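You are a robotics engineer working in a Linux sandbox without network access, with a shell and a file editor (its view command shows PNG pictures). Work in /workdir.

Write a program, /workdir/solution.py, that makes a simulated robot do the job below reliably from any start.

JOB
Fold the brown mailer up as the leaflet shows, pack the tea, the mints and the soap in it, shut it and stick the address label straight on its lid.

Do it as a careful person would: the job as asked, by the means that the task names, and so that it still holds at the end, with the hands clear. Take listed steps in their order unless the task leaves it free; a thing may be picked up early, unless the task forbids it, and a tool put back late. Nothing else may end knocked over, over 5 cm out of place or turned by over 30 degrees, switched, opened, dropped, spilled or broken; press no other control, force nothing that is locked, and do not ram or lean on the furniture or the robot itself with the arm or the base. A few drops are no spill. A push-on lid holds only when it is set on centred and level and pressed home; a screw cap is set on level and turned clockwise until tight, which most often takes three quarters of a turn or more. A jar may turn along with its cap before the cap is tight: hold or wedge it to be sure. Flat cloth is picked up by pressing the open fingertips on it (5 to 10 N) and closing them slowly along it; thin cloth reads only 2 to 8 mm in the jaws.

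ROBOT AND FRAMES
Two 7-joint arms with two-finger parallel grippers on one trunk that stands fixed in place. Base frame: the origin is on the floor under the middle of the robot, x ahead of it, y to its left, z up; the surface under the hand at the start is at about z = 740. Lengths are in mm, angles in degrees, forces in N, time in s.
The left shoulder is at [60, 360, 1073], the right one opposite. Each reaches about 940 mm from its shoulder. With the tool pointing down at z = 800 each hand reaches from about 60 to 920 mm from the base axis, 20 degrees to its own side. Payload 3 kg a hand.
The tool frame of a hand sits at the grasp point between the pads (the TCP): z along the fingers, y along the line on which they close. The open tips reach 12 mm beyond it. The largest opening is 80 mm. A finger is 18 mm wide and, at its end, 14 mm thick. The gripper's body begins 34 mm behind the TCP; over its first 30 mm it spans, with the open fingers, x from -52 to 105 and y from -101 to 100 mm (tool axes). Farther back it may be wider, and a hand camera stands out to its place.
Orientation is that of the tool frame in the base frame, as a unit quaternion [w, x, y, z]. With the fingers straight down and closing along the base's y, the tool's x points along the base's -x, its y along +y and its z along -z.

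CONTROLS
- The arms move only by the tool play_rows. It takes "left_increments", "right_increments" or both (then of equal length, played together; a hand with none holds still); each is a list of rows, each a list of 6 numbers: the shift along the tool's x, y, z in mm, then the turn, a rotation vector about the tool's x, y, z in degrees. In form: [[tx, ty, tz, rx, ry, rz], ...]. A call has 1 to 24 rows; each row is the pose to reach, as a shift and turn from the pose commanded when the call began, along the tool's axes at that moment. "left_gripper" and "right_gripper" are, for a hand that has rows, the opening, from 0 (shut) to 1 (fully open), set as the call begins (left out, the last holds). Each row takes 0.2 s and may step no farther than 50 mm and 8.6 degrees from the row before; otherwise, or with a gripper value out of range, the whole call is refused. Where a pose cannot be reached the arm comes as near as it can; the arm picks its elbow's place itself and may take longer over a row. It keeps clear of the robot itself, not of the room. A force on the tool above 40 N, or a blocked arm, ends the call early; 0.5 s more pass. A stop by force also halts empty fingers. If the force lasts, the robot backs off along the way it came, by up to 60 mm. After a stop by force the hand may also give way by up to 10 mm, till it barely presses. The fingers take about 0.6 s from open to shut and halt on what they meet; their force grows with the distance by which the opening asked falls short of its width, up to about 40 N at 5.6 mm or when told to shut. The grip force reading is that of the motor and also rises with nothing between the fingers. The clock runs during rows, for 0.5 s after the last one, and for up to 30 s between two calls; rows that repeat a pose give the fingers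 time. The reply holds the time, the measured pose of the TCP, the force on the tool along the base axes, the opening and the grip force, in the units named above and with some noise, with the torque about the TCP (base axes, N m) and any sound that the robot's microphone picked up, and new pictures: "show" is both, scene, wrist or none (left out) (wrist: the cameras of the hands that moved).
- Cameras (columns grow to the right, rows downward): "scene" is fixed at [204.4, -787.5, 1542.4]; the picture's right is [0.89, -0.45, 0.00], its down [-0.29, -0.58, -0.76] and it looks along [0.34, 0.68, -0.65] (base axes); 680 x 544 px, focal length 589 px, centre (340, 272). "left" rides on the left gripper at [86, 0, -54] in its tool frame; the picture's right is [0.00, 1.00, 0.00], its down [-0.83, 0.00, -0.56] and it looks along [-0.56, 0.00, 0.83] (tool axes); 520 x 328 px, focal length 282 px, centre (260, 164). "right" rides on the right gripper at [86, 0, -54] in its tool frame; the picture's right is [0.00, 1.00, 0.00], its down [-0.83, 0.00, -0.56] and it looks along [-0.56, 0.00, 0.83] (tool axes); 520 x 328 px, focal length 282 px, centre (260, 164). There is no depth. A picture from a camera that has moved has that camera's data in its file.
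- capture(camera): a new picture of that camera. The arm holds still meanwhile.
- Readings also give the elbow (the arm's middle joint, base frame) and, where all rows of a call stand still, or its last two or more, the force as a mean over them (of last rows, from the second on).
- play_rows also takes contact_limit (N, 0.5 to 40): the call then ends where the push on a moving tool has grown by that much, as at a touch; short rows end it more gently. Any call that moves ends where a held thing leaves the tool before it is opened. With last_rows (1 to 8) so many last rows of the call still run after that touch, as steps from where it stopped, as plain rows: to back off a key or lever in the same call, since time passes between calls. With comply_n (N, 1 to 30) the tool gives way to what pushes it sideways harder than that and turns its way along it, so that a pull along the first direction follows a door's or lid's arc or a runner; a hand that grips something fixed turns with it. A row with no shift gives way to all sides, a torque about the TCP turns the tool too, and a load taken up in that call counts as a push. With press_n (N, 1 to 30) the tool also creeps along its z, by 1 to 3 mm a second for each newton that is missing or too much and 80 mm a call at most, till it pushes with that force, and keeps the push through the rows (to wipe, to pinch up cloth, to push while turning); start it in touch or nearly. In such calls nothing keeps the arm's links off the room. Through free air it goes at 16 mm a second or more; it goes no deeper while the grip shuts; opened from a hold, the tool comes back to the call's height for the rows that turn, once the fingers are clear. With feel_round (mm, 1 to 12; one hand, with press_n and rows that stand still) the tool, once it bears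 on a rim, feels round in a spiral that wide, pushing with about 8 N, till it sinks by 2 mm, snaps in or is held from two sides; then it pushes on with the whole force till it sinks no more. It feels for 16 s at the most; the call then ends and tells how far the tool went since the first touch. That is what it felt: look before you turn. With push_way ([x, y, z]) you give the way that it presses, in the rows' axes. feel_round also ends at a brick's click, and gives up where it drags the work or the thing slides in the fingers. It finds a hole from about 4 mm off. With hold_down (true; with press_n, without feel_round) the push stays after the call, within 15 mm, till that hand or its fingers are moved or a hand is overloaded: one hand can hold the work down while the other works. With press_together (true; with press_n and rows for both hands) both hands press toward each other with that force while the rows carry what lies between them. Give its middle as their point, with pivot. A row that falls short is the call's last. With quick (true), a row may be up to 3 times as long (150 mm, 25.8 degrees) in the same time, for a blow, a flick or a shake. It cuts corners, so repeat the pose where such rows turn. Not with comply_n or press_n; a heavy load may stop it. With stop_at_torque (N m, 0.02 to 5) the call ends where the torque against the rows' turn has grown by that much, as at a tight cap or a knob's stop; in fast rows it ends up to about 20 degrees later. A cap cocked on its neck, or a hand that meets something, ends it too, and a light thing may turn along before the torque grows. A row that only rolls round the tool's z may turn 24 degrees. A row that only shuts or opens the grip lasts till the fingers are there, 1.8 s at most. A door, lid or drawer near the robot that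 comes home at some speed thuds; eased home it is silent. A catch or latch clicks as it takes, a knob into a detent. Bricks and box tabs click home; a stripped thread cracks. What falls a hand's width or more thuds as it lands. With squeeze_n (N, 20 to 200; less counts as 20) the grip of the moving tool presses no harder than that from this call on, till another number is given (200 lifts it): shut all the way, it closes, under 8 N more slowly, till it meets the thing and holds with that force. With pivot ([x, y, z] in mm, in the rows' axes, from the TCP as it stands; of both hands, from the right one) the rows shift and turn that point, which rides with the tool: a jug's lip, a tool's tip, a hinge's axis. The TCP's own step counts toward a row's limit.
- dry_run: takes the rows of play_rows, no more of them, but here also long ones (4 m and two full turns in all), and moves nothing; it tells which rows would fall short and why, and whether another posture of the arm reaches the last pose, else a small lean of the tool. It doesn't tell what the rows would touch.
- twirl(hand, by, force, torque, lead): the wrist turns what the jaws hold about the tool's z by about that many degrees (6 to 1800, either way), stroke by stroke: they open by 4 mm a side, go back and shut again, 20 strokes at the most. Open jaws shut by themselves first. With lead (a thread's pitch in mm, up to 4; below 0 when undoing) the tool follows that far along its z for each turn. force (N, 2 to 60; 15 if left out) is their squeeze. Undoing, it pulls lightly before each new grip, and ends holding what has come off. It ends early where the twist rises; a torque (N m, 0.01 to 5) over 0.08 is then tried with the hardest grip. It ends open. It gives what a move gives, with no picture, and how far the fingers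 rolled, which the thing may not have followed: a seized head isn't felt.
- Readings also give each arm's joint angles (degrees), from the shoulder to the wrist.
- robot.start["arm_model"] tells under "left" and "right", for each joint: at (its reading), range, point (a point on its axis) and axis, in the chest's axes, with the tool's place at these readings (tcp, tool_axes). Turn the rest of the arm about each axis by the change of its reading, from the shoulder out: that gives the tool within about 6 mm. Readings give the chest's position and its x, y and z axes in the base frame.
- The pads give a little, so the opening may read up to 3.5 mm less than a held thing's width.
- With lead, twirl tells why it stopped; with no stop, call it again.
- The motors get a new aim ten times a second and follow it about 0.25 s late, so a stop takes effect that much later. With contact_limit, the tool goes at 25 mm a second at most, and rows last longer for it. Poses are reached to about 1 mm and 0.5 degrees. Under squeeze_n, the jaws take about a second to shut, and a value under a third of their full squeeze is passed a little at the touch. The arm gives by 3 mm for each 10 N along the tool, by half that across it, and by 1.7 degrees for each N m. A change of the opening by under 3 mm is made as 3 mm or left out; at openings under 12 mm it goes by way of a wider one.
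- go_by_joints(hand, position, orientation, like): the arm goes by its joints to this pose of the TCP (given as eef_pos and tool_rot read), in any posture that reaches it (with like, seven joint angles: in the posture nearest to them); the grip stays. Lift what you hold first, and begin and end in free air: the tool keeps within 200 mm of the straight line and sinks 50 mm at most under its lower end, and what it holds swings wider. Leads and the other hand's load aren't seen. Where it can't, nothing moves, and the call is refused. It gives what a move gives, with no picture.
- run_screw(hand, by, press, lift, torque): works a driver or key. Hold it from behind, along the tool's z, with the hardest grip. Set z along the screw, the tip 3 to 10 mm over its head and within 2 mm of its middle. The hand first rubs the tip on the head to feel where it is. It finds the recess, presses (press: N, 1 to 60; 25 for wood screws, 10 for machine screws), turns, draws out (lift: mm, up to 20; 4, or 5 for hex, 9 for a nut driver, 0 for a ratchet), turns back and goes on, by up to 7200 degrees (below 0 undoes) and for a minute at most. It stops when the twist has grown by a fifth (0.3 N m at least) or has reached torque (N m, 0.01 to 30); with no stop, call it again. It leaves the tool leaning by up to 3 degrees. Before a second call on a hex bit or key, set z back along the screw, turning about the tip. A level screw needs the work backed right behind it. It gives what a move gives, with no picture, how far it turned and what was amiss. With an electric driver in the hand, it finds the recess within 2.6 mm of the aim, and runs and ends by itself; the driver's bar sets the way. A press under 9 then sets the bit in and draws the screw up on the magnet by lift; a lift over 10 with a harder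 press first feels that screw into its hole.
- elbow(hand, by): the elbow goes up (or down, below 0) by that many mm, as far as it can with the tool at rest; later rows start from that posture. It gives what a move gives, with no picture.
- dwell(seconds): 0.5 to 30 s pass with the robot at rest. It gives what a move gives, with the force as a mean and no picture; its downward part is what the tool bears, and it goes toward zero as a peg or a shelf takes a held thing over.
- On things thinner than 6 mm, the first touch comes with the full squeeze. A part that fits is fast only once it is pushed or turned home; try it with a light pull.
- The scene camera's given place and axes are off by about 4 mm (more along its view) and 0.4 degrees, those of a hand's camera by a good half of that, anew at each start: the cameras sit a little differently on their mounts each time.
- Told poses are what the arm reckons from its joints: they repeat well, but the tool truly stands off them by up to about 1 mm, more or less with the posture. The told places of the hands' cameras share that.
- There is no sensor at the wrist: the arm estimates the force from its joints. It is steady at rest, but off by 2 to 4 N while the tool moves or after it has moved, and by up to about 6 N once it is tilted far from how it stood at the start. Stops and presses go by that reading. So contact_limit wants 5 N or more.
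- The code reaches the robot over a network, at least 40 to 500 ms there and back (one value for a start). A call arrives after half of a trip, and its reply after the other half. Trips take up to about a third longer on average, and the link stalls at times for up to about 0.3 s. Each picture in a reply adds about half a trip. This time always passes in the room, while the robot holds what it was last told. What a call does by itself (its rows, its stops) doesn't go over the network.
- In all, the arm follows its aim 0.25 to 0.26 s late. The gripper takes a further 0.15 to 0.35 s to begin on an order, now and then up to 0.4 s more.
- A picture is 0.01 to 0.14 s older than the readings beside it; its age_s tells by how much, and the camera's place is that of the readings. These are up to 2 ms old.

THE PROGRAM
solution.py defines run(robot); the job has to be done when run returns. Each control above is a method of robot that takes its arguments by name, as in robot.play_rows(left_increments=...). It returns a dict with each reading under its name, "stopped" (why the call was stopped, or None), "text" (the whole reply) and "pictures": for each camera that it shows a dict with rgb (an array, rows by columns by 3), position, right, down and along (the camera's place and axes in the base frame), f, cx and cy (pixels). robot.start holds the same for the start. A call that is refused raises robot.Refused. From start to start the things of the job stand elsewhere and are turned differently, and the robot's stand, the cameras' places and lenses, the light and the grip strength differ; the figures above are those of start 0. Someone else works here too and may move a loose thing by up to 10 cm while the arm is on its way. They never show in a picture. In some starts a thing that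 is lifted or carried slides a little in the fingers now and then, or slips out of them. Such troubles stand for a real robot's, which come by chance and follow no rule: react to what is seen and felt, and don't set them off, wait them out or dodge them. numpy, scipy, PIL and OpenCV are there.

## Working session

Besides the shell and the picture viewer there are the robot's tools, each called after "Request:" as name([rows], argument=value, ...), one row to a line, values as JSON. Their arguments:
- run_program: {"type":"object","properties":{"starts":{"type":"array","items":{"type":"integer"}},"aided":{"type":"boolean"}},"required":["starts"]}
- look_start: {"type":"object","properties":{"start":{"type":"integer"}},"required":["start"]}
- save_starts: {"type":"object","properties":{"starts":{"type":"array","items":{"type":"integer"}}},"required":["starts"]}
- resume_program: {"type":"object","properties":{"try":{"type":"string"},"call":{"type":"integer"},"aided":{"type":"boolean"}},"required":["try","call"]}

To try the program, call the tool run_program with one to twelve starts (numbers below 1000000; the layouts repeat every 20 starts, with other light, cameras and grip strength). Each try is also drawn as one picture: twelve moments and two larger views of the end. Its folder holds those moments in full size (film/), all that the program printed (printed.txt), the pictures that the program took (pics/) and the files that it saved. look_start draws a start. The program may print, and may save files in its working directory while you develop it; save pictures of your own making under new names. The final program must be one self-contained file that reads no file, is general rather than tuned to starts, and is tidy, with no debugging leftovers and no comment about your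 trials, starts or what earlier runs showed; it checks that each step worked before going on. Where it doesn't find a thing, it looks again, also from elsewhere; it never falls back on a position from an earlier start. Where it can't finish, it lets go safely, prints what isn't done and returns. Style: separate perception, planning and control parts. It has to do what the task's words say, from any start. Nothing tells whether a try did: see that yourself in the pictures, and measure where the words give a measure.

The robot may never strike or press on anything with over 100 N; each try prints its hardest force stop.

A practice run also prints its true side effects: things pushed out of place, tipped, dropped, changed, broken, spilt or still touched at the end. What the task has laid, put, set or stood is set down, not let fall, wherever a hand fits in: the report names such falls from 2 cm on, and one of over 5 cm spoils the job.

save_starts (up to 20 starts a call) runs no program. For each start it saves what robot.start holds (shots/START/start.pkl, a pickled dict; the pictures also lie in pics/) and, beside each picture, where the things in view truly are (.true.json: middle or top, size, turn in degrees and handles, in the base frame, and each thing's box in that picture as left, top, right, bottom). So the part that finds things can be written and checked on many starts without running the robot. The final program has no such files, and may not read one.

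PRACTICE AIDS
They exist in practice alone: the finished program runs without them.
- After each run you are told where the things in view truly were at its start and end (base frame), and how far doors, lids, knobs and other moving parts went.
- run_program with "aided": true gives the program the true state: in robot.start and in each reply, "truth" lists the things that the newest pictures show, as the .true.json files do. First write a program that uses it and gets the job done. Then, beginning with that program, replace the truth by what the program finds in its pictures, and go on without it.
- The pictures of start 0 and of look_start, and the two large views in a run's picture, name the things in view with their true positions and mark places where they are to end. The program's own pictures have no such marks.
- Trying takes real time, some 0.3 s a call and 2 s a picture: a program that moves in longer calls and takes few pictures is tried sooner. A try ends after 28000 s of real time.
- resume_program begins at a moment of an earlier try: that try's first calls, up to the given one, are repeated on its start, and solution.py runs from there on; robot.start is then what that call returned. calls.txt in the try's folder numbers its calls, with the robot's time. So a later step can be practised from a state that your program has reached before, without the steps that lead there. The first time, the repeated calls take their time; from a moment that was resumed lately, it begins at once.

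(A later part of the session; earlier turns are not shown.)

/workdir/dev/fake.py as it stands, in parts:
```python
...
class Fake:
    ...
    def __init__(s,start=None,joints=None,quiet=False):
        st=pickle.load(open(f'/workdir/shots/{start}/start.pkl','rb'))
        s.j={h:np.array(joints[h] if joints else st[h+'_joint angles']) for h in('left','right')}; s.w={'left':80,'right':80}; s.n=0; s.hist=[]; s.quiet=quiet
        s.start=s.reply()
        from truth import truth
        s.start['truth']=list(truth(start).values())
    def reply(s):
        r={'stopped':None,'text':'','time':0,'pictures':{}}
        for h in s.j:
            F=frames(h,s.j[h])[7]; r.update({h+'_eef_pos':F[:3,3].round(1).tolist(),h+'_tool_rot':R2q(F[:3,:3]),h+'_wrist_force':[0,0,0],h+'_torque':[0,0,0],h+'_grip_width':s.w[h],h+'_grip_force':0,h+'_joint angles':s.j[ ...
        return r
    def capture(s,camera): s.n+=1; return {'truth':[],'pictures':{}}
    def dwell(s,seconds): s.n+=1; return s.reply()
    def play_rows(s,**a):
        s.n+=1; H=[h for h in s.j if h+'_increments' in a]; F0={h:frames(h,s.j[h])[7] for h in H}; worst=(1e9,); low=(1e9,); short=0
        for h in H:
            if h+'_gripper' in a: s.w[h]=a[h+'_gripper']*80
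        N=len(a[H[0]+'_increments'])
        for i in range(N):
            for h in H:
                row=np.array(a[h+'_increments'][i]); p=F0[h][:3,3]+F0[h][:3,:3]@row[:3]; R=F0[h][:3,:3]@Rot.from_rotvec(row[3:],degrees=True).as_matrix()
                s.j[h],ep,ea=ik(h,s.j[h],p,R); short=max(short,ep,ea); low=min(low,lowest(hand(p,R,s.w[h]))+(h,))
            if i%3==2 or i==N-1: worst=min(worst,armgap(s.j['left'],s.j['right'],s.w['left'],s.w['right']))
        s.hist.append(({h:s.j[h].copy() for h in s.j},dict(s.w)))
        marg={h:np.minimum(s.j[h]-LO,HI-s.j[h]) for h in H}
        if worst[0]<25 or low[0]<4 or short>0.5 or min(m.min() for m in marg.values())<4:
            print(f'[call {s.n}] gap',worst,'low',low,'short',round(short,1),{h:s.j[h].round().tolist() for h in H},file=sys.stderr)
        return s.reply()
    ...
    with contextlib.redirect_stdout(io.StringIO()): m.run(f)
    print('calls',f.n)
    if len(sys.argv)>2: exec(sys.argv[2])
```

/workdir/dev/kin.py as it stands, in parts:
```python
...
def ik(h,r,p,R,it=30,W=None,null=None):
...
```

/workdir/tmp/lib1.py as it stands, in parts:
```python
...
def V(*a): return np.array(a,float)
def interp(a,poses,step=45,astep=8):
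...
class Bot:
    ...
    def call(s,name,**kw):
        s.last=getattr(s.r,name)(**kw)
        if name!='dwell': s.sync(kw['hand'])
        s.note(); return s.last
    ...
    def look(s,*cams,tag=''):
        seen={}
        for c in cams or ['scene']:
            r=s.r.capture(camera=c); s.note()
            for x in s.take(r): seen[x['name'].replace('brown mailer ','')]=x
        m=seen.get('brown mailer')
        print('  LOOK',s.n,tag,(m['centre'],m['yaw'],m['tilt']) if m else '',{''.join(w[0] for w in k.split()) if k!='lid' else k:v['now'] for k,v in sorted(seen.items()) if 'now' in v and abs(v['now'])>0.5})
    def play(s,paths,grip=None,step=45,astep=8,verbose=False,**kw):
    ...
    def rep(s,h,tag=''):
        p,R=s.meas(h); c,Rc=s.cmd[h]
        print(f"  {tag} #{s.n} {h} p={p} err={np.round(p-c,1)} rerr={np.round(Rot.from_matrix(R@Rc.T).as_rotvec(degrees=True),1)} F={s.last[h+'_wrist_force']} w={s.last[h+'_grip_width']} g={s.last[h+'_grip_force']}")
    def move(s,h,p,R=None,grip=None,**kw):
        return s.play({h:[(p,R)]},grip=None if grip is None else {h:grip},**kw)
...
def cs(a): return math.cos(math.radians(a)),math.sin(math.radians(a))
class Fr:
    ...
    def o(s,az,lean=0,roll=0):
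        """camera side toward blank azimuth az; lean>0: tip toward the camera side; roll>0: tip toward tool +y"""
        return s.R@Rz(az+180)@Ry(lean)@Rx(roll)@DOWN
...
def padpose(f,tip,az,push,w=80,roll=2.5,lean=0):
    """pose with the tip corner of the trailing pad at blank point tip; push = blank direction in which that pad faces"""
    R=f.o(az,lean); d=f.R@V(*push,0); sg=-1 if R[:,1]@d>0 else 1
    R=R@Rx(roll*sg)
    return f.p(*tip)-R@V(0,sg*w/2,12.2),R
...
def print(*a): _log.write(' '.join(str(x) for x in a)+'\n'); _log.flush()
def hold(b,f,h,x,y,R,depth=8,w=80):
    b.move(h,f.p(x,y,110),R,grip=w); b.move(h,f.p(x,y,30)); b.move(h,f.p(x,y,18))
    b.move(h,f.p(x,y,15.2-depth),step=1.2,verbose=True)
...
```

```bash
cd /workdir; cut -c1-140 runs/020*/log.txt; tail -1 runs/020*/calls.txt
```

```text
  LOOK 1  ([424.0, -83.0, 741.0], -100.0, 0) {}
   #6 left p=[448.9 -87.3 756.6] err=[0.3 0.  6.4] rerr=[0.  0.1 0.2] F=[-1.5, 4.2, 16.1] w=80.0 g=0.2
   #9 right p=[ 687.4 -130.1  754.4] err=[-0.6 -0.6  0.6] rerr=[-0.1 -0.1 -0.1] F=[-0.2, 0.5, 0.8] w=80.0 g=0.2
   #10 right p=[ 685.1 -129.4  754.3] err=[ 1.5 -0.6  0.5] rerr=[-0.  -0.3 -0.1] F=[5.4, 0.8, 0.4] w=80.0 g=0.2
   #11 right p=[ 680.5 -129.1  796.9] err=[ 1.3 -1.1  0.6] rerr=[-0.2 -0.3 -0.1] F=[4.5, 0.3, -2.2] w=80.0 g=0.6
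  LOOK 12 10 ([423.0, -83.0, 741.0], -100.0, 0) {'bw': 5.1, 'lid': 6.2, 'tf': 1.6}
   #13 right p=[ 668.8 -127.   837.2] err=[ 1.4 -1.1  0.8] rerr=[-0.1 -0.4 -0.1] F=[4.5, -0.4, -1.0] w=80.0 g=0.5
  LOOK 14 20 ([423.0, -83.0, 741.0], -100.0, 0) {'bw': 9.8, 'lid': 12.5, 'tf': 4.7}
   #15 right p=[ 647.8 -122.8  872.8] err=[-1.2 -0.1 -0.7] rerr=[-0.1 -0.1 -0.1] F=[-0.6, 2.6, -1.3] w=80.0 g=0.0
  LOOK 16 30 ([423.0, -83.0, 741.0], -100.0, 0) {'lid': 2.9}
   #17 right p=[ 625.1 -118.1  907.3] err=[-0.6  0.5 -0.1] rerr=[-0.1  0.  -0.1] F=[-0.3, -1.3, -0.3] w=80.0 g=0.0
  LOOK 18 40 ([423.0, -83.0, 741.0], -100.0, 0) {'lid': 2.9}
   #19 right p=[ 577.  -110.2  951.1] err=[-0.5 -0.1 -0.6] rerr=[-0.1  0.  -0.1] F=[0.8, 0.9, -0.9] w=80.0 g=0.1
  LOOK 20 56 ([423.0, -83.0, 741.0], -100.0, 0) {'lid': 2.9}
   #21 right p=[ 668.5 -126.2  875.1] err=[-0.5  0.   0.2] rerr=[-0.1  0.  -0.1] F=[-1.3, -0.4, -0.2] w=80.0 g=0.0
  LOOK 22 free ([424.0, -83.0, 741.0], -100.0, 0) {'lid': 2.9}
22 28.0 s capture
```

```bash
cd /workdir
./mk 020 22 <<'E'
def run(robot):
    b=Bot(robot); b.look(); f=Fr(b)
    def bw(a,r,x=0): c,s=cs(a); return padpose(f,(x,61.5+r*c+1.5*s,r*s+1.5-1.5*c-7),0,(0,-1))
    b.move('right',bw(10,255)[0]); b.move('right',bw(3,250)[0])
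    b.move('right',bw(2,246)[0],step=1,verbose=True)
    b.move('right',bw(2,241.5)[0],step=1,verbose=True)
    r=lambda a:np.interp(a,[0,10,20,30,50],[241.5,240.5,239,237.5,237])
    b.play({'right':[bw(a,r(a)) for a in (2.5,3,4,5.5,7,8.5,10)]},verbose=True); b.look(tag='10')
    b.play({'right':[bw(a,r(a)) for a in np.arange(12,21,2)]},verbose=True); b.look(tag='20')
    b.play({'right':[bw(a,r(a)) for a in np.arange(22,31,2)]},verbose=True); b.look(tag='30')
    b.play({'right':[bw(a,r(a)) for a in np.arange(32,41,2)]},verbose=True); b.look(tag='40')
    b.play({'right':[bw(a,r(a)) for a in np.arange(42,57,2)]},verbose=True); b.look(tag='56')
    b.play({'right':[bw(a,np.interp(a,[28,40,56],[256,240,237])) for a in np.arange(54,27,-2)]},verbose=True); b.look(tag='free')
E
```

```text
(no output)
```

Request:
resume_program(try="runs/020_start9", call=22, aided=true)

```text
start 9: the program crashed; ended at 35 s after 6 calls; force stops 1, the hardest at 40 N; side effects: wo box is still touched; picture: runs/021_start9/film.png
truly, at the start (base frame, mm): brown mailer middle [424.0, -83.0, 741.0], turned -100.0 degrees; tea middle [649.0, 225.0, 750.0], turned 138.0 degrees; brown mailer inside top [428.0, -83.0, 743.0], turned -100.0 degrees; mints middle [349.0, 289.0, 749.0], turned -126.0 degrees; soap middle [568.0, 356.0, 750.0], turned -34.0 degrees; address label middle [539.0, -387.0, 815.0], turned -125.0 degrees; brown mailer left inner wall middle [460.0, 121.0, 741.0], turned to 0.0 degrees (shut 90.0, open 0.0); brown mailer left wall top middle [453.0, 87.0, 741.0], turned to 0.0 degrees (shut 90.0, open 0.0); brown mailer left outer wall middle [447.0, 51.0, 741.0], turned to 0.0 degrees (shut 90.0, open 0.0); brown mailer left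 back ear middle [537.0, 27.0, 741.0], turned to 0.0 degrees (shut 90.0, open 0.0); brown mailer right lid wing middle [588.0, -229.0, 741.0], turned to 0.0 degrees (shut 90.0, open 0.0); brown mailer left front ear middle [354.0, 59.0, 741.0], turned to -0.0 degrees (shut 90.0, open 0.0); brown mailer lid middle [607.0, -115.0, 741.0], turned to -0.0 degrees (shut 90.0, open 0.0); brown mailer tuck flap middle [695.0, -130.0, 741.0], turned to -0.0 degrees (shut 90.0, open 0.0); label feeder middle [573.0, -411.0, 777.0], turned -125.0 degrees; brown mailer right back ear middle [493.0, -224.0, 741.0], turned to 0.0 degrees (shut 90.0, open 0.0)
truly, at the end (base frame, mm): brown mailer middle [422.0, -83.0, 741.0], turned -100.0 degrees; tea middle [649.0, 225.0, 750.0], turned 138.0 degrees; soap middle [568.0, 356.0, 750.0], turned -34.0 degrees; address label middle [539.0, -387.0, 815.0], turned -125.0 degrees; brown mailer tuck flap middle [693.0, -131.0, 753.0], turned to 0.4 degrees (shut 90.0, open 0.0); brown mailer back wall middle [515.0, -100.0, 741.0], turned to -0.0 degrees (shut 90.0, open 0.0); brown mailer lid middle [605.0, -116.0, 746.0], turned to 4.2 degrees (shut 90.0, open 0.0); brown mailer front wall middle [330.0, -66.0, 742.0], turned to 0.0 degrees (shut 90.0, open 0.0); brown mailer right outer wall middle [398.0, -217.0, 742.0], turned to 0.0 degrees (shut 90.0, open 0.0); brown mailer left outer wall middle [446.0, 51.0, 742.0], turned to 0.0 degrees (shut 90.0, open 0.0); brown mailer left lid wing middle [627.0, -1.0, 746.0], turned to -0.0 degrees (shut 90.0, open 0.0); brown mailer right lid wing middle [586.0, -230.0, 746.0], turned to -0.0 degrees (shut 90.0, open 0.0); brown mailer right back ear middle [491.0, -225.0, 742.0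], turned to 0.0 degrees (shut 90.0, open 0.0); brown mailer left back ear middle [536.0, 26.0, 742.0], turned to 0.0 degrees (shut 90.0, open 0.0); brown mailer right wall top middle [392.0, -252.0, 742.0], turned to -0.0 degrees (shut 90.0, open 0.0); brown mailer left wall top middle [452.0, 86.0, 742.0], turned to -0.0 degrees (shut 90.0, open 0.0)
truly, parts that move: brown mailer left inner wall turns from 90 (shut) to 0 (open) degrees: 0 at the start, 0 to 0 on the way, 0 at the end; brown mailer left wall top turns from 90 (shut) to 0 (open) degrees: 0 at the start, 0 to 0 on the way, -0 at the end; brown mailer left outer wall turns from 90 (shut) to 0 (open) degrees: 0 at the start, 0 to 0 on the way, 0 at the end; brown mailer left back ear turns from 90 (shut) to 0 (open) degrees: 0 at the start, 0 to 0 on the way, 0 at the end; brown mailer right lid wing turns from 90 (shut) to 0 (open) degrees: 0 at the start, 0 to 0 on the way, -0 at the end; brown mailer left front ear turns from 90 (shut) to 0 (open) degrees: -0 at the start, -0 to -0 on the way, 0 at the end; brown mailer lid turns from 90 (shut) to 0 (open) degrees: -0 at the start, -0 to 12.5 on the way, 4.2 at the end; brown mailer tuck flap turns from 90 (shut) to 0 (open) degrees: -0 at the start, -0 to 4.7 on the way, 0.4 at the end
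Traceback (most recent call last):
  File "solution.py", line 109, in run
    b.play({'right':[bw(a,r(a)) for a in (2.5,3,4,5.5,7,8.5,10)]},verbose=True); b.look(tag='10')
    ~~~~~~^^^^^^^^^^^^^^^^^^^^^^^^^^^^^^^^^^^^^^^^^^^^^^^^^^^^^^^^^^^^^^^^^^^^^
  File "solution.py", line 65, in play
    raise RuntimeError('short')
RuntimeError: short
```

```bash
cd /workdir; cut -c1-140 runs/021*/log.txt; tail -1 runs/021*/calls.txt
```

```text
  LOOK 23  ([424.0, -83.0, 741.0], -100.0, 0) {'lid': 2.9}
   #26 right p=[ 687.7 -129.5  755.4] err=[-0.2  0.  -0.1] rerr=[-0.1  0.  -0.1] F=[-1.7, -0.3, 0.6] w=80.0 g=0.1
   #27 right p=[ 684.8 -129.5  756.3] err=[ 1.3 -0.7  0.9] rerr=[-0.1 -0.2 -0.1] F=[3.8, -0.7, 1.0] w=80.0 g=0.2
   TXT ['stopped in row 6 (left hand): the force on the tool passed its limit at 40 N (the readings are from after the stop); the commanded 
   #28 right p=[ 683.7 -129.1  769.5] err=[  4.5  -1.1 -19.2] rerr=[-0.1 -0.4 -0.1] F=[-0.8, -0.7, -0.5] w=80.0 g=0.1
28 35.4 s play_rows
```

```bash
cd /workdir; ./mk 021 27 <<'E'
def run(robot):
    b=Bot(robot); b.T={'brown mailer':{'centre':[424,-83,741],'yaw':-100}}; f=Fr(b)
    def bw(a,r,x=0): c,s=cs(a); return padpose(f,(x,61.5+r*c+1.5*s,r*s+1.5-1.5*c-7),0,(0,-1))
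    r=lambda a:np.interp(a,[0,10,20,30,50],[241.5,240.5,239,237.5,237])
    print(b.last['text'])
    try: b.play({'right':[bw(a,r(a)) for a in (2.5,3,4,5.5,7,8.5,10)]},verbose=True)
    except RuntimeError: pass
    print(b.last['text']); b.look('scene','left','right')
    b.call('dwell',seconds=1); b.rep('left')
E
```

```text
(no output)
```

Request:
resume_program(try="runs/021_start9", call=27, aided=true)

```text
start 9: the program ran to its end; ended at 38 s after 5 calls; force stops 0; side effects: wo box is still touched; wo box flap is still touched; picture: runs/022_start9/film.png
truly, at the start (base frame, mm): brown mailer middle [424.0, -83.0, 741.0], turned -100.0 degrees; tea middle [649.0, 225.0, 750.0], turned 138.0 degrees; brown mailer inside top [428.0, -83.0, 743.0], turned -100.0 degrees; mints middle [349.0, 289.0, 749.0], turned -126.0 degrees; soap middle [568.0, 356.0, 750.0], turned -34.0 degrees; address label middle [539.0, -387.0, 815.0], turned -125.0 degrees; brown mailer left inner wall middle [460.0, 121.0, 741.0], turned to 0.0 degrees (shut 90.0, open 0.0); brown mailer left wall top middle [453.0, 87.0, 741.0], turned to 0.0 degrees (shut 90.0, open 0.0); brown mailer left outer wall middle [447.0, 51.0, 741.0], turned to 0.0 degrees (shut 90.0, open 0.0); brown mailer left back ear middle [537.0, 27.0, 741.0], turned to 0.0 degrees (shut 90.0, open 0.0); brown mailer right lid wing middle [588.0, -229.0, 741.0], turned to 0.0 degrees (shut 90.0, open 0.0); brown mailer left front ear middle [354.0, 59.0, 741.0], turned to -0.0 degrees (shut 90.0, open 0.0); brown mailer lid middle [607.0, -115.0, 741.0], turned to -0.0 degrees (shut 90.0, open 0.0); brown mailer tuck flap middle [695.0, -130.0, 741.0], turned to -0.0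 degrees (shut 90.0, open 0.0); label feeder middle [573.0, -411.0, 777.0], turned -125.0 degrees; brown mailer right back ear middle [493.0, -224.0, 741.0], turned to 0.0 degrees (shut 90.0, open 0.0)
truly, at the end (base frame, mm): brown mailer middle [423.0, -83.0, 741.0], turned -100.0 degrees; tea middle [649.0, 225.0, 750.0], turned 138.0 degrees; brown mailer inside top [427.0, -84.0, 743.0], turned -100.0 degrees; soap middle [568.0, 356.0, 750.0], turned -34.0 degrees; address label middle [539.0, -387.0, 815.0], turned -125.0 degrees; brown mailer tuck flap middle [691.0, -131.0, 774.0], turned to 0.5 degrees (shut 90.0, open 0.0); brown mailer back wall middle [516.0, -100.0, 743.0], turned to 2.5 degrees (shut 90.0, open 0.0); brown mailer lid middle [605.0, -116.0, 756.0], turned to 8.9 degrees (shut 90.0, open 0.0); brown mailer front wall middle [331.0, -67.0, 742.0], turned to 0.0 degrees (shut 90.0, open 0.0); brown mailer right outer wall middle [399.0, -217.0, 742.0], turned to 0.0 degrees (shut 90.0, open 0.0); brown mailer left outer wall middle [447.0, 51.0, 742.0], turned to 0.0 degrees (shut 90.0, open 0.0); brown mailer left lid wing middle [627.0, -1.0, 756.0], turned to -0.0 degrees (shut 90.0, open 0.0); brown mailer right lid wing middle [586.0, -230.0, 756.0], turned to -0.0 degrees (shut 90.0, open 0.0); brown mailer right back ear middle [492.0, -225.0, 743.0], turned to 0.0 degrees (shut 90.0, open 0.0); brown mailer left back ear middle [537.0, 26.0, 743.0], turned to 0.0 degrees (shut 90.0, open 0.0); brown mailer right wall top middle [393.0, -252.0, 742.0], turned to -0.0 degrees (shut 90.0, open 0.0)
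truly, parts that move: brown mailer left inner wall turns from 90 (shut) to 0 (open) degrees: 0 at the start, 0 to 0 on the way, 0 at the end; brown mailer left wall top turns from 90 (shut) to 0 (open) degrees: 0 at the start, 0 to 0 on the way, -0 at the end; brown mailer left outer wall turns from 90 (shut) to 0 (open) degrees: 0 at the start, 0 to 0 on the way, 0 at the end; brown mailer left back ear turns from 90 (shut) to 0 (open) degrees: 0 at the start, 0 to 0 on the way, 0 at the end; brown mailer right lid wing turns from 90 (shut) to 0 (open) degrees: 0 at the start, 0 to 0 on the way, -0 at the end; brown mailer left front ear turns from 90 (shut) to 0 (open) degrees: -0 at the start, -0 to -0 on the way, -0 at the end; brown mailer lid turns from 90 (shut) to 0 (open) degrees: -0 at the start, -0 to 8.9 on the way, 8.9 at the end; brown mailer tuck flap turns from 90 (shut) to 0 (open) degrees: -0 at the start, -0 to 0.5 on the way, 0.5 at the end
```

```bash
cd /workdir; grep -v -e elbow -e chest -e tool_rot runs/022*/log.txt | cut -c1-240
```

```text
time: 33.8
left_eef_pos: [448.8, -87.8, 756.5]
left_wrist_force: [-1.8, 2.0, 15.8]
left_torque: [0.3, 0.01, -0.23]
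left_grip_width: 80.0
left_grip_force: 0.0
left_joint angles: [43.3, 37.7, 3.3, 119.3, -44.7, 15.2, 78.3]
right_eef_pos: [684.7, -129.5, 756.2]
right_wrist_force: [3.8, -0.7, 1.0]
right_torque: [0.03, -0.05, -0.01]
right_grip_width: 80.0
right_grip_force: 0.2
right_joint angles: [8.7, 48.8, 12.6, 95.2, -13.2, 39.5, -52.3]
right joints allow a turn about the tool's z of: [200.0, -180.0]
   #28 right p=[ 681.1 -129.3  789.1] err=[ 1.9 -1.3  0.4] rerr=[-0.2 -0.3 -0.2] F=[5.4, -1.7, 0.8] w=80.0 g=0.4
time: 35.8
left_eef_pos: [448.5, -87.9, 756.5]
left_wrist_force: [-1.9, 2.5, 15.3]
left_torque: [0.34, 0.07, -0.19]
left_grip_width: 80.0
left_grip_force: 0.0
left_joint angles: [43.3, 37.7, 3.3, 119.3, -44.7, 15.1, 78.3]
right_eef_pos: [681.1, -129.3, 789.1]
right_wrist_force: [5.4, -1.7, 0.8]
right_torque: [0.07, 0.08, -0.21]
right_grip_width: 80.0
right_grip_force: 0.4
right_joint angles: [8.1, 44.3, 13.4, 97.7, -12.6, 41.4, -52.3]
right joints allow a turn about the tool's z of: [210.0, -180.0]
  LOOK 31  ([423.0, -83.0, 741.0], -100.0, 0) {'bw': 2.5, 'lid': 8.8}
   #32 left p=[448.5 -87.9 756.5] err=[-0.1 -0.6  6.3] rerr=[0.1 0.2 0.1] F=[-2.1, 2.4, 15.6] w=80.0 g=0.0
```

```bash
cd /workdir
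./mk 022 32 <<'E'
def run(robot):
    b=Bot(robot); b.T={'brown mailer':{'centre':[424,-83,741],'yaw':-100}}; f=Fr(b)
    def bw(a,r,x=0): c,s=cs(a); return padpose(f,(x,61.5+r*c+1.5*s,r*s+1.5-1.5*c-7),0,(0,-1))
    r=lambda a:np.interp(a,[0,10,20,30,50],[241.5,240.5,239,237.5,237])
    b.play({'right':[bw(a,r(a)) for a in np.arange(12,21,2)]},verbose=True); b.look(tag='20')
    b.play({'right':[bw(a,r(a)) for a in np.arange(22,31,2)]},verbose=True); b.look(tag='30')
    b.play({'right':[bw(a,r(a)) for a in np.arange(32,41,2)]},verbose=True); b.look(tag='40')
    b.play({'right':[bw(a,r(a)) for a in np.arange(42,57,2)]},verbose=True); b.look(tag='56')
    b.play({'right':[bw(a,np.interp(a,[28,40,56],[256,240,237])) for a in np.arange(54,27,-2)]},verbose=True); b.look(tag='free')
E
```

```text
(no output)
```

Request:
resume_program(try="runs/022_start9", call=32, aided=true)

```text
start 9: the program ran to its end; ended at 49 s after 10 calls; force stops 0; side effects: wo box is still touched; picture: runs/023_start9/film.png
truly, at the start (base frame, mm): brown mailer middle [424.0, -83.0, 741.0], turned -100.0 degrees; tea middle [649.0, 225.0, 750.0], turned 138.0 degrees; brown mailer inside top [428.0, -83.0, 743.0], turned -100.0 degrees; mints middle [349.0, 289.0, 749.0], turned -126.0 degrees; soap middle [568.0, 356.0, 750.0], turned -34.0 degrees; address label middle [539.0, -387.0, 815.0], turned -125.0 degrees; brown mailer left inner wall middle [460.0, 121.0, 741.0], turned to 0.0 degrees (shut 90.0, open 0.0); brown mailer left wall top middle [453.0, 87.0, 741.0], turned to 0.0 degrees (shut 90.0, open 0.0); brown mailer left outer wall middle [447.0, 51.0, 741.0], turned to 0.0 degrees (shut 90.0, open 0.0); brown mailer left back ear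 middle [537.0, 27.0, 741.0], turned to 0.0 degrees (shut 90.0, open 0.0); brown mailer right lid wing middle [588.0, -229.0, 741.0], turned to 0.0 degrees (shut 90.0, open 0.0); brown mailer left front ear middle [354.0, 59.0, 741.0], turned to -0.0 degrees (shut 90.0, open 0.0); brown mailer lid middle [607.0, -115.0, 741.0], turned to -0.0 degrees (shut 90.0, open 0.0); brown mailer tuck flap middle [695.0, -130.0, 741.0], turned to -0.0 degrees (shut 90.0, open 0.0); label feeder middle [573.0, -411.0, 777.0], turned -125.0 degrees; brown mailer right back ear middle [493.0, -224.0, 741.0], turned to 0.0 degrees (shut 90.0, open 0.0)
truly, at the end (base frame, mm): brown mailer middle [423.0, -83.0, 741.0], turned -100.0 degrees; tea middle [649.0, 225.0, 750.0], turned 138.0 degrees; brown mailer inside top [427.0, -84.0, 743.0], turned -100.0 degrees; soap middle [568.0, 356.0, 750.0], turned -34.0 degrees; address label middle [539.0, -387.0, 815.0], turned -125.0 degrees; brown mailer back wall middle [516.0, -100.0, 742.0], turned to 1.8 degrees (shut 90.0, open 0.0); brown mailer tuck flap middle [691.0, -131.0, 772.0], turned to 0.7 degrees (shut 90.0, open 0.0); brown mailer front wall middle [331.0, -67.0, 742.0], turned to 0.0 degrees (shut 90.0, open 0.0); brown mailer lid middle [606.0, -116.0, 755.0], turned to 9.1 degrees (shut 90.0, open 0.0); brown mailer right outer wall middle [399.0, -217.0, 742.0], turned to 0.0 degrees (shut 90.0, open 0.0); brown mailer left outer wall middle [447.0, 51.0, 742.0], turned to 0.0 degrees (shut 90.0, open 0.0); brown mailer right back ear middle [492.0, -225.0, 742.0], turned to 0.0 degrees (shut 90.0, open 0.0); brown mailer left back ear middle [537.0, 26.0, 742.0], turned to 0.0 degrees (shut 90.0, open 0.0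); brown mailer left lid wing middle [627.0, -1.0, 755.0], turned to -0.1 degrees (shut 90.0, open 0.0); brown mailer right wall top middle [393.0, -252.0, 742.0], turned to -0.0 degrees (shut 90.0, open 0.0); brown mailer right lid wing middle [586.0, -230.0, 755.0], turned to -0.1 degrees (shut 90.0, open 0.0)
truly, parts that move: brown mailer left inner wall turns from 90 (shut) to 0 (open) degrees: 0 at the start, 0 to 0 on the way, 0 at the end; brown mailer left wall top turns from 90 (shut) to 0 (open) degrees: 0 at the start, 0 to 0 on the way, -0 at the end; brown mailer left outer wall turns from 90 (shut) to 0 (open) degrees: 0 at the start, 0 to 0 on the way, 0 at the end; brown mailer left back ear turns from 90 (shut) to 0 (open) degrees: 0 at the start, 0 to 0 on the way, 0 at the end; brown mailer right lid wing turns from 90 (shut) to 0 (open) degrees: 0 at the start, -0.1 to 0 on the way, -0.1 at the end; brown mailer left front ear turns from 90 (shut) to 0 (open) degrees: -0 at the start, -0 to -0 on the way, 0 at the end; brown mailer lid turns from 90 (shut) to 0 (open) degrees: -0 at the start, -0 to 31.9 on the way, 9.1 at the end; brown mailer tuck flap turns from 90 (shut) to 0 (open) degrees: -0 at the start, -0 to 5.6 on the way, 0.7 at the end
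```

```bash
cd /workdir; cut -c1-140 runs/023*/log.txt
```

```text
   #33 right p=[ 669.4 -127.2  830. ] err=[ 2.  -1.3  1.2] rerr=[-0.1 -0.5 -0.2] F=[4.4, -4.6, -0.5] w=80.0 g=0.2
  LOOK 34 20 ([423.0, -83.0, 741.0], -100.0, 0) {'bw': 6.6, 'lid': 15.9, 'tf': 3.7}
   #35 right p=[ 651.1 -123.8  867.2] err=[ 2.1 -1.1  1.3] rerr=[-0.1 -0.4 -0.2] F=[4.6, -1.1, 1.2] w=80.0 g=0.4
  LOOK 36 30 ([423.0, -83.0, 741.0], -100.0, 0) {'bw': 11.0, 'lid': 22.8, 'tf': 5.6}
   #37 right p=[ 625.4 -119.3  900. ] err=[-0.3 -0.7  0.2] rerr=[-0.1 -0.1 -0.2] F=[3.3, -1.1, -0.6] w=80.0 g=0.0
  LOOK 38 40 ([423.0, -83.0, 741.0], -100.0, 0) {'bw': 14.2, 'lid': 31.9, 'tf': 5.6}
   #39 right p=[ 576.7 -110.2  944.2] err=[-0.8 -0.1  0.1] rerr=[-0.1  0.  -0.1] F=[-1.0, -2.0, -0.3] w=80.0 g=0.0
  LOOK 40 56 ([423.0, -83.0, 741.0], -100.0, 0) {'bw': 1.8, 'lid': 9.1}
   #41 right p=[ 668.4 -126.   867.1] err=[-0.6  0.2 -0.2] rerr=[-0.1  0.  -0.1] F=[-1.2, -0.7, -0.7] w=80.0 g=0.1
  LOOK 42 free ([423.0, -83.0, 741.0], -100.0, 0) {'bw': 1.8, 'lid': 9.1, 'tf': 0.7}
```

```bash
cd /workdir
./mk <<'E'
def run(robot):
    b=Bot(robot); b.look(); f=Fr(b)
    def fe(a,r,ov=-0.6,roll=2.5): c,s=cs(a); return padpose(f,(0,61.5-r*c-1.5*s,r*s+1.5-1.5*c-ov),180,(0,1),roll=roll)
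    p,R=fe(0,195); RH=f.o(-90,30)
    b.play({'right':[(f.p(15,85,120),RH)],'left':[(p+V(0,0,130),R)]},grip={'right':80,'left':80})
    hold(b,f,'right',15,83,RH,depth=5)
    b.move('left',p+V(0,0,20)); b.move('left',p+V(0,0,4))
    b.move('left',fe(0,191)[0]-V(0,0,0.7),step=1,verbose=True)
    b.move('left',fe(0,183.5)[0]-V(0,0,0.7),step=1,verbose=True)
    r=lambda a:np.interp(a,[0,20],[183.5,183])
    b.play({'left':[fe(a,r(a)) for a in (0,.5,1,2,3,4,5.5,7,8.5,10)]},verbose=True); b.rep('right'); b.look(tag='10')
    b.play({'left':[fe(a,r(a)) for a in np.arange(12,25,2)]},verbose=True); b.rep('right'); b.look(tag='24')
    b.play({'left':[fe(a,np.interp(a,[6,12,24],[196,184,183])) for a in np.arange(22,5,-2)]},verbose=True); b.look(tag='free')
E
python dev/fake.py 9 "f.show(-2,(424,-83),-100,{},views=((180,15),(260,10)),scale=1.0)" 2>&1 | head -5
```

```text
[call 2] gap (14.2, 'body', 'cam') low (119.9, 'shank', 'right') short 0.0 {'left': [35.0, 11.0, 22.0, 137.0, -11.0, 31.0, -34.0], 'right': [14.0, 25.0, 11.0, 116.0, 13.0, 65.0, 26.0]}
[call 3] gap (19.8, 'body', 'cam') low (109.9, 'shank', 'right') short 0.0 {'right': [14.0, 26.0, 11.0, 116.0, 13.0, 64.0, 26.0]}
[call 7] gap (18.9, 'cable', 'cam') low (37.2, 'shank', 'left') short 0.0 {'left': [41.0, 28.0, 13.0, 134.0, -25.0, 18.0, -23.0]}
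[call 8] gap (17.8, 'cable', 'cam') low (21.2, 'shank', 'left') short 0.0 {'left': [43.0, 30.0, 12.0, 134.0, -27.0, 17.0, -22.0]}
[call 9] gap (14.1, 'cable', 'cam') low (16.5, 'shank', 'left') short 0.0 {'left': [43.0, 31.0, 11.0, 133.0, -27.0, 16.0, -22.0]}
```

Request:
run_program(starts=[9], aided=true)

```text
start 9: the program ran to its end; ended at 22 s after 16 calls; force stops 0; side effects: wo box back is still touched; picture: runs/024_start9/film.png
truly, at the start (base frame, mm): brown mailer middle [424.0, -83.0, 741.0], turned -100.0 degrees; tea middle [649.0, 225.0, 750.0], turned 138.0 degrees; brown mailer inside top [428.0, -83.0, 743.0], turned -100.0 degrees; mints middle [349.0, 289.0, 749.0], turned -126.0 degrees; soap middle [568.0, 356.0, 750.0], turned -34.0 degrees; address label middle [539.0, -387.0, 815.0], turned -125.0 degrees; brown mailer left inner wall middle [460.0, 121.0, 741.0], turned to 0.0 degrees (shut 90.0, open 0.0); brown mailer left wall top middle [453.0, 87.0, 741.0], turned to 0.0 degrees (shut 90.0, open 0.0); brown mailer left outer wall middle [447.0, 51.0, 741.0], turned to 0.0 degrees (shut 90.0, open 0.0); brown mailer left back ear middle [537.0, 27.0, 741.0], turned to 0.0 degrees (shut 90.0, open 0.0); brown mailer right lid wing middle [588.0, -229.0, 741.0], turned to 0.0 degrees (shut 90.0, open 0.0); brown mailer left front ear middle [354.0, 59.0, 741.0], turned to -0.0 degrees (shut 90.0, open 0.0); brown mailer lid middle [607.0, -115.0, 741.0], turned to -0.0 degrees (shut 90.0, open 0.0); brown mailer tuck flap middle [695.0, -130.0, 741.0], turned to -0.0 degrees (shut 90.0, open 0.0); label feeder middle [573.0, -411.0, 777.0], turned -125.0 degrees; brown mailer right back ear middle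 [493.0, -224.0, 741.0], turned to 0.0 degrees (shut 90.0, open 0.0)
truly, at the end (base frame, mm): brown mailer middle [427.0, -82.0, 742.0], turned -100.0 degrees; tea middle [649.0, 225.0, 750.0], turned 138.0 degrees; brown mailer inside top [431.0, -83.0, 743.0], turned -100.0 degrees; mints middle [349.0, 289.0, 749.0], turned -126.0 degrees; soap middle [568.0, 356.0, 750.0], turned -34.0 degrees; address label middle [539.0, -387.0, 815.0], turned -125.0 degrees; brown mailer back wall middle [519.0, -99.0, 741.0], turned to -0.0 degrees (shut 90.0, open 0.0); brown mailer front wall middle [334.0, -66.0, 742.0], turned to -0.0 degrees (shut 90.0, open 0.0); brown mailer lid middle [610.0, -115.0, 742.0], turned to 0.0 degrees (shut 90.0, open 0.0); brown mailer right back ear middle [496.0, -224.0, 742.0], turned to 0.0 degrees (shut 90.0, open 0.0); brown mailer right front ear middle [313.0, -191.0, 742.0], turned to 0.0 degrees (shut 90.0, open 0.0); brown mailer left back ear middle [540.0, 27.0, 742.0], turned to 0.0 degrees (shut 90.0, open 0.0); brown mailer right lid wing middle [591.0, -229.0, 742.0], turned to 0.0 degrees (shut 90.0, open 0.0); brown mailer right outer wall middle [403.0, -216.0, 742.0], turned to 0.0 degrees (shut 90.0, open 0.0); brown mailer left lid wing middle [631.0, -1.0, 742.0], turned to 0.0 degrees (shut 90.0, open 0.0); brown mailer left outer wall middle [451.0, 52.0, 742.0], turned to 0.0 degrees (shut 90.0, open 0.0)
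truly, parts that move: brown mailer left inner wall turns from 90 (shut) to 0 (open) degrees: 0 at the start, 0 to 0 on the way, 0 at the end; brown mailer left wall top turns from 90 (shut) to 0 (open) degrees: 0 at the start, 0 to 0 on the way, 0 at the end; brown mailer left outer wall turns from 90 (shut) to 0 (open) degrees: 0 at the start, 0 to 0 on the way, 0 at the end; brown mailer left back ear turns from 90 (shut) to 0 (open) degrees: 0 at the start, 0 to 0 on the way, 0 at the end; brown mailer right lid wing turns from 90 (shut) to 0 (open) degrees: 0 at the start, 0 to 0 on the way, 0 at the end; brown mailer left front ear turns from 90 (shut) to 0 (open) degrees: -0 at the start, -0 to -0 on the way, -0 at the end; brown mailer lid turns from 90 (shut) to 0 (open) degrees: -0 at the start, -0 to -0 on the way, 0 at the end; brown mailer tuck flap turns from 90 (shut) to 0 (open) degrees: -0 at the start, -0 to -0 on the way, -0 at the end
```

```bash
cd /workdir; cut -c1-140 runs/024*/log.txt
```

```text
  LOOK 1  ([424.0, -83.0, 741.0], -100.0, 0) {}
   #6 right p=[ 502.9 -112.   757.5] err=[-0.2  0.2  7.3] rerr=[-0.   0.1  0. ] F=[-8.9, -5.1, 18.8] w=79.8 g=0.1
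   #9 left p=[334.6 -67.1 754.2] err=[-0.7  0.3  0.4] rerr=[-0.2  0.3 -0.2] F=[1.1, 0.0, 2.7] w=80.0 g=0.1
   #10 left p=[342.2 -68.6 754.4] err=[-0.5  0.1  0.6] rerr=[-0.1  0.2 -0.1] F=[-3.1, -0.8, 2.4] w=80.0 g=0.0
   #11 left p=[345.1 -69.1 786.1] err=[-0.3  0.  -0.3] rerr=[-0.1 -0.1 -0.1] F=[0.8, -1.1, 0.9] w=80.0 g=0.0
   #11 right p=[ 503.1 -111.9  757.5] err=[-0.   0.3  7.3] rerr=[-0.   0.1  0. ] F=[-8.2, -4.5, 18.3] w=79.8 g=0.0
  LOOK 12 10 ([424.0, -82.0, 742.0], -100.0, 0) {}
   #13 left p=[354.6 -70.6 826.2] err=[-3.6  0.8 -2.9] rerr=[ 0.2  0.3 -0.3] F=[-6.4, -1.1, -5.4] w=80.0 g=0.1
   #13 right p=[ 505.8 -111.8  757.9] err=[2.7 0.4 7.7] rerr=[ 0.2  1.4 -0.2] F=[0.9, -0.4, 16.0] w=80.0 g=0.1
  LOOK 14 24 ([427.0, -82.0, 742.0], -100.0, 0) {}
   #15 left p=[331.4 -66.4 775. ] err=[ 0.1  0.3 -0. ] rerr=[-0.1 -0.3 -0.1] F=[0.5, -1.7, 0.2] w=80.0 g=0.0
  LOOK 16 free ([427.0, -82.0, 742.0], -100.0, 0) {}
```

```bash
cd /workdir; python dev/fake.py 9 2>&1 | cut -c1-60 | tail -5
```

```text
[call 10] gap (6.8, 'cable', 'cam') low (16.5, 'shank', 'lef
[call 11] gap (5.4, 'body', 'cam') low (17.2, 'shank', 'left
[call 13] gap (-0.2, 'body', 'cam') low (55.3, 'shank', 'lef
[call 15] gap (-2.1, 'body', 'cam') low (37.7, 'shank', 'lef
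calls 16
```

```bash
cd /workdir; python - <<'E'
s=open('dev/fake.py').read()
s=s.replace("""            print(f'[call {s.n}] gap',worst,'low',low,'short',round(short,1),{h:s.j[h].round().tolist() for h in H},file=sys.stderr)""",
"""            s.bad.append((min(worst[0],low[0]*4,-short*10 if short>0.5 else 99,min(m.min() for m in marg.values())*4),f'[call {s.n}] gap {worst} low {low} short {short:.1f} '+str({h[0]:s.j[h].round().astype(int).tolist() for h in H})))""")
s=s.replace("s.hist=[];","s.hist=[]; s.bad=[];")
s=s.replace("    print('calls',f.n)","    print('calls',f.n,'flagged',len(f.bad)); [print(t) for _,t in sorted(f.bad)[:4]]")
s=s.replace("    def capture(s","    def go_by_joints(s,hand,position,orientation,like=None):\n        s.n+=1; w,x,y,z=orientation; s.j[hand],ep,ea=ik(hand,s.j[hand] if like is None else like,np.array(position),Rot.from_quat([x,y,z,w]).as_matrix(),it=200); return s.reply()\n    def capture(s")
open('dev/fake.py','w').write(s)
E
./mk <<'E'
def run(robot):
    b=Bot(robot); b.look(); f=Fr(b)
    def fe(a,r,ov=-0.6): c,s=cs(a); return padpose(f,(-25,61.5-r*c-1.5*s,r*s+1.5-1.5*c-ov),180,(0,1),roll=2.5+a)
    p,R=fe(0,195); RH=f.o(-90,35)
    b.play({'right':[(f.p(-10,90,120),RH)],'left':[(p+V(0,0,130),R)]},grip={'right':80,'left':80})
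    hold(b,f,'right',-10,90,RH,depth=5)
    b.move('left',p+V(0,0,20)); b.move('left',p+V(0,0,4))
    b.move('left',fe(0,191)[0]-V(0,0,0.7),step=1,verbose=True)
    b.move('left',fe(0,183.5)[0]-V(0,0,0.7),step=1,verbose=True)
    r=lambda a:np.interp(a,[0,20],[183.5,183])
    b.play({'left':[fe(a,r(a)) for a in (0,.5,1,2,3,4,5.5,7,8.5,10)]},verbose=True); b.rep('right'); b.look(tag='10')
    b.play({'left':[fe(a,r(a)) for a in np.arange(12,25,2)]},verbose=True); b.rep('right'); b.look(tag='24')
    b.play({'left':[fe(a,np.interp(a,[6,12,24],[196,184,183])) for a in np.arange(22,5,-2)]},verbose=True); b.look(tag='free')
E
python dev/fake.py 9
```

```text
calls 16 flagged 3
[call 2] gap (22.3, 'body', 'cam') low (119.0, 'shank', 'right') short 0.0 {'l': [35, 8, 20, 141, -9, 30, -37], 'r': [14, 31, 11, 108, 14, 72, 27]}
[call 10] gap (22.5, 'cable', 'cam') low (16.5, 'shank', 'left') short 0.0 {'l': [41, 30, 10, 135, -26, 15, -25]}
[call 11] gap (24.2, 'cable', 'cam') low (17.2, 'shank', 'left') short 0.0 {'l': [56, 23, -4, 140, -39, 11, -10]}
```

Request:
run_program(starts=[9], aided=true)

```text
start 9: the program ran to its end; ended at 22 s after 16 calls; force stops 0; side effects: wo box back is still touched; picture: runs/025_start9/film.png
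truly, at the start (base frame, mm): brown mailer middle [424.0, -83.0, 741.0], turned -100.0 degrees; tea middle [649.0, 225.0, 750.0], turned 138.0 degrees; brown mailer inside top [428.0, -83.0, 743.0], turned -100.0 degrees; mints middle [349.0, 289.0, 749.0], turned -126.0 degrees; soap middle [568.0, 356.0, 750.0], turned -34.0 degrees; address label middle [539.0, -387.0, 815.0], turned -125.0 degrees; brown mailer left inner wall middle [460.0, 121.0, 741.0], turned to 0.0 degrees (shut 90.0, open 0.0); brown mailer left wall top middle [453.0, 87.0, 741.0], turned to 0.0 degrees (shut 90.0, open 0.0); brown mailer left outer wall middle [447.0, 51.0, 741.0], turned to 0.0 degrees (shut 90.0, open 0.0); brown mailer left back ear middle [537.0, 27.0, 741.0], turned to 0.0 degrees (shut 90.0, open 0.0); brown mailer right lid wing middle [588.0, -229.0, 741.0], turned to 0.0 degrees (shut 90.0, open 0.0); brown mailer left front ear middle [354.0, 59.0, 741.0], turned to -0.0 degrees (shut 90.0, open 0.0); brown mailer lid middle [607.0, -115.0, 741.0], turned to -0.0 degrees (shut 90.0, open 0.0); brown mailer tuck flap middle [695.0, -130.0, 741.0], turned to -0.0 degrees (shut 90.0, open 0.0); label feeder middle [573.0, -411.0, 777.0], turned -125.0 degrees; brown mailer right back ear middle [493.0, -224.0, 741.0], turned to 0.0 degrees (shut 90.0, open 0.0)
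truly, at the end (base frame, mm): brown mailer middle [427.0, -82.0, 742.0], turned -100.0 degrees; tea middle [649.0, 225.0, 750.0], turned 138.0 degrees; brown mailer inside top [431.0, -83.0, 743.0], turned -100.0 degrees; mints middle [349.0, 289.0, 749.0], turned -126.0 degrees; soap middle [568.0, 356.0, 750.0], turned -34.0 degrees; address label middle [539.0, -387.0, 815.0], turned -125.0 degrees; brown mailer back wall middle [520.0, -99.0, 741.0], turned to 0.0 degrees (shut 90.0, open 0.0); brown mailer front wall middle [334.0, -66.0, 742.0], turned to 0.2 degrees (shut 90.0, open 0.0); brown mailer lid middle [611.0, -114.0, 742.0], turned to 0.1 degrees (shut 90.0, open 0.0); brown mailer left front ear middle [357.0, 59.0, 742.0], turned to 0.0 degrees (shut 90.0, open 0.0); brown mailer left back ear middle [540.0, 27.0, 742.0], turned to 0.0 degrees (shut 90.0, open 0.0); brown mailer right back ear middle [496.0, -224.0, 742.0], turned to 0.0 degrees (shut 90.0, open 0.0); brown mailer left lid wing middle [631.0, 0.0, 742.0], turned to 0.0 degrees (shut 90.0, open 0.0); brown mailer left outer wall middle [450.0, 52.0, 742.0], turned to 0.0 degrees (shut 90.0, open 0.0); brown mailer right front ear middle [314.0, -192.0, 742.0], turned to 0.0 degrees (shut 90.0, open 0.0); brown mailer right lid wing middle [591.0, -229.0, 742.0], turned to 0.0 degrees (shut 90.0, open 0.0)
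truly, parts that move: brown mailer left inner wall turns from 90 (shut) to 0 (open) degrees: 0 at the start, 0 to 0 on the way, 0 at the end; brown mailer left wall top turns from 90 (shut) to 0 (open) degrees: 0 at the start, 0 to 0 on the way, 0 at the end; brown mailer left outer wall turns from 90 (shut) to 0 (open) degrees: 0 at the start, 0 to 0.9 on the way, 0 at the end; brown mailer left back ear turns from 90 (shut) to 0 (open) degrees: 0 at the start, 0 to 0 on the way, 0 at the end; brown mailer right lid wing turns from 90 (shut) to 0 (open) degrees: 0 at the start, 0 to 0 on the way, 0 at the end; brown mailer left front ear turns from 90 (shut) to 0 (open) degrees: -0 at the start, -0 to -0 on the way, 0 at the end; brown mailer lid turns from 90 (shut) to 0 (open) degrees: -0 at the start, -0 to 0.1 on the way, 0.1 at the end; brown mailer tuck flap turns from 90 (shut) to 0 (open) degrees: -0 at the start, -0 to -0 on the way, -0 at the end
```

```bash
cd /workdir; cut -c1-140 runs/025*/log.txt
```

```text
  LOOK 1  ([424.0, -83.0, 741.0], -100.0, 0) {}
   #6 right p=[514.  -88.9 757.9] err=[-0.4 -0.1  7.7] rerr=[-0.   0.1 -0.1] F=[-8.4, -5.5, 19.0] w=80.0 g=0.0
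   #9 left p=[339.2 -42.4 754.6] err=[-0.4  0.3  0.8] rerr=[0.1 0.1 0. ] F=[0.9, -0.3, 2.7] w=80.0 g=0.0
   #10 left p=[343.9 -43.5 753.9] err=[-3.1  0.5  0.1] rerr=[ 0.3  0.5 -0.1] F=[-7.6, 1.2, 4.5] w=80.0 g=0.5
   #11 left p=[345.1 -43.8 792.4] err=[-1.7  0.2 -0.6] rerr=[ 0.1  0.2 -0.3] F=[-2.5, 0.3, 0.8] w=80.0 g=0.3
   #11 right p=[516.8 -88.4 757.9] err=[2.4 0.4 7.7] rerr=[-0.1 -0.3 -0.1] F=[-0.5, -3.3, 15.2] w=80.0 g=0.1
  LOOK 12 10 ([428.0, -83.0, 751.0], -100.0, 8) {'bw': 8.4, 'fw': 3.1, 'low': 0.9, 'row': 0.9}
   #13 left p=[353.4 -44.5 844.4] err=[-0.2  0.7  0.5] rerr=[-0.2 -0.3 -0.1] F=[1.6, -2.3, -1.5] w=80.0 g=0.0
   #13 right p=[517.  -88.4 757.8] err=[2.6 0.4 7.6] rerr=[-0.1 -0.3 -0.1] F=[-0.8, -2.9, 16.3] w=80.0 g=0.2
  LOOK 14 24 ([427.0, -82.0, 742.0], -100.0, 0) {}
   #15 left p=[334.3 -42.  779.5] err=[ 0.3 -0.3  0.4] rerr=[ 0.2 -0.1  0. ] F=[0.7, -1.8, 0.5] w=80.0 g=0.0
  LOOK 16 free ([427.0, -82.0, 742.0], -100.0, 0) {}
```

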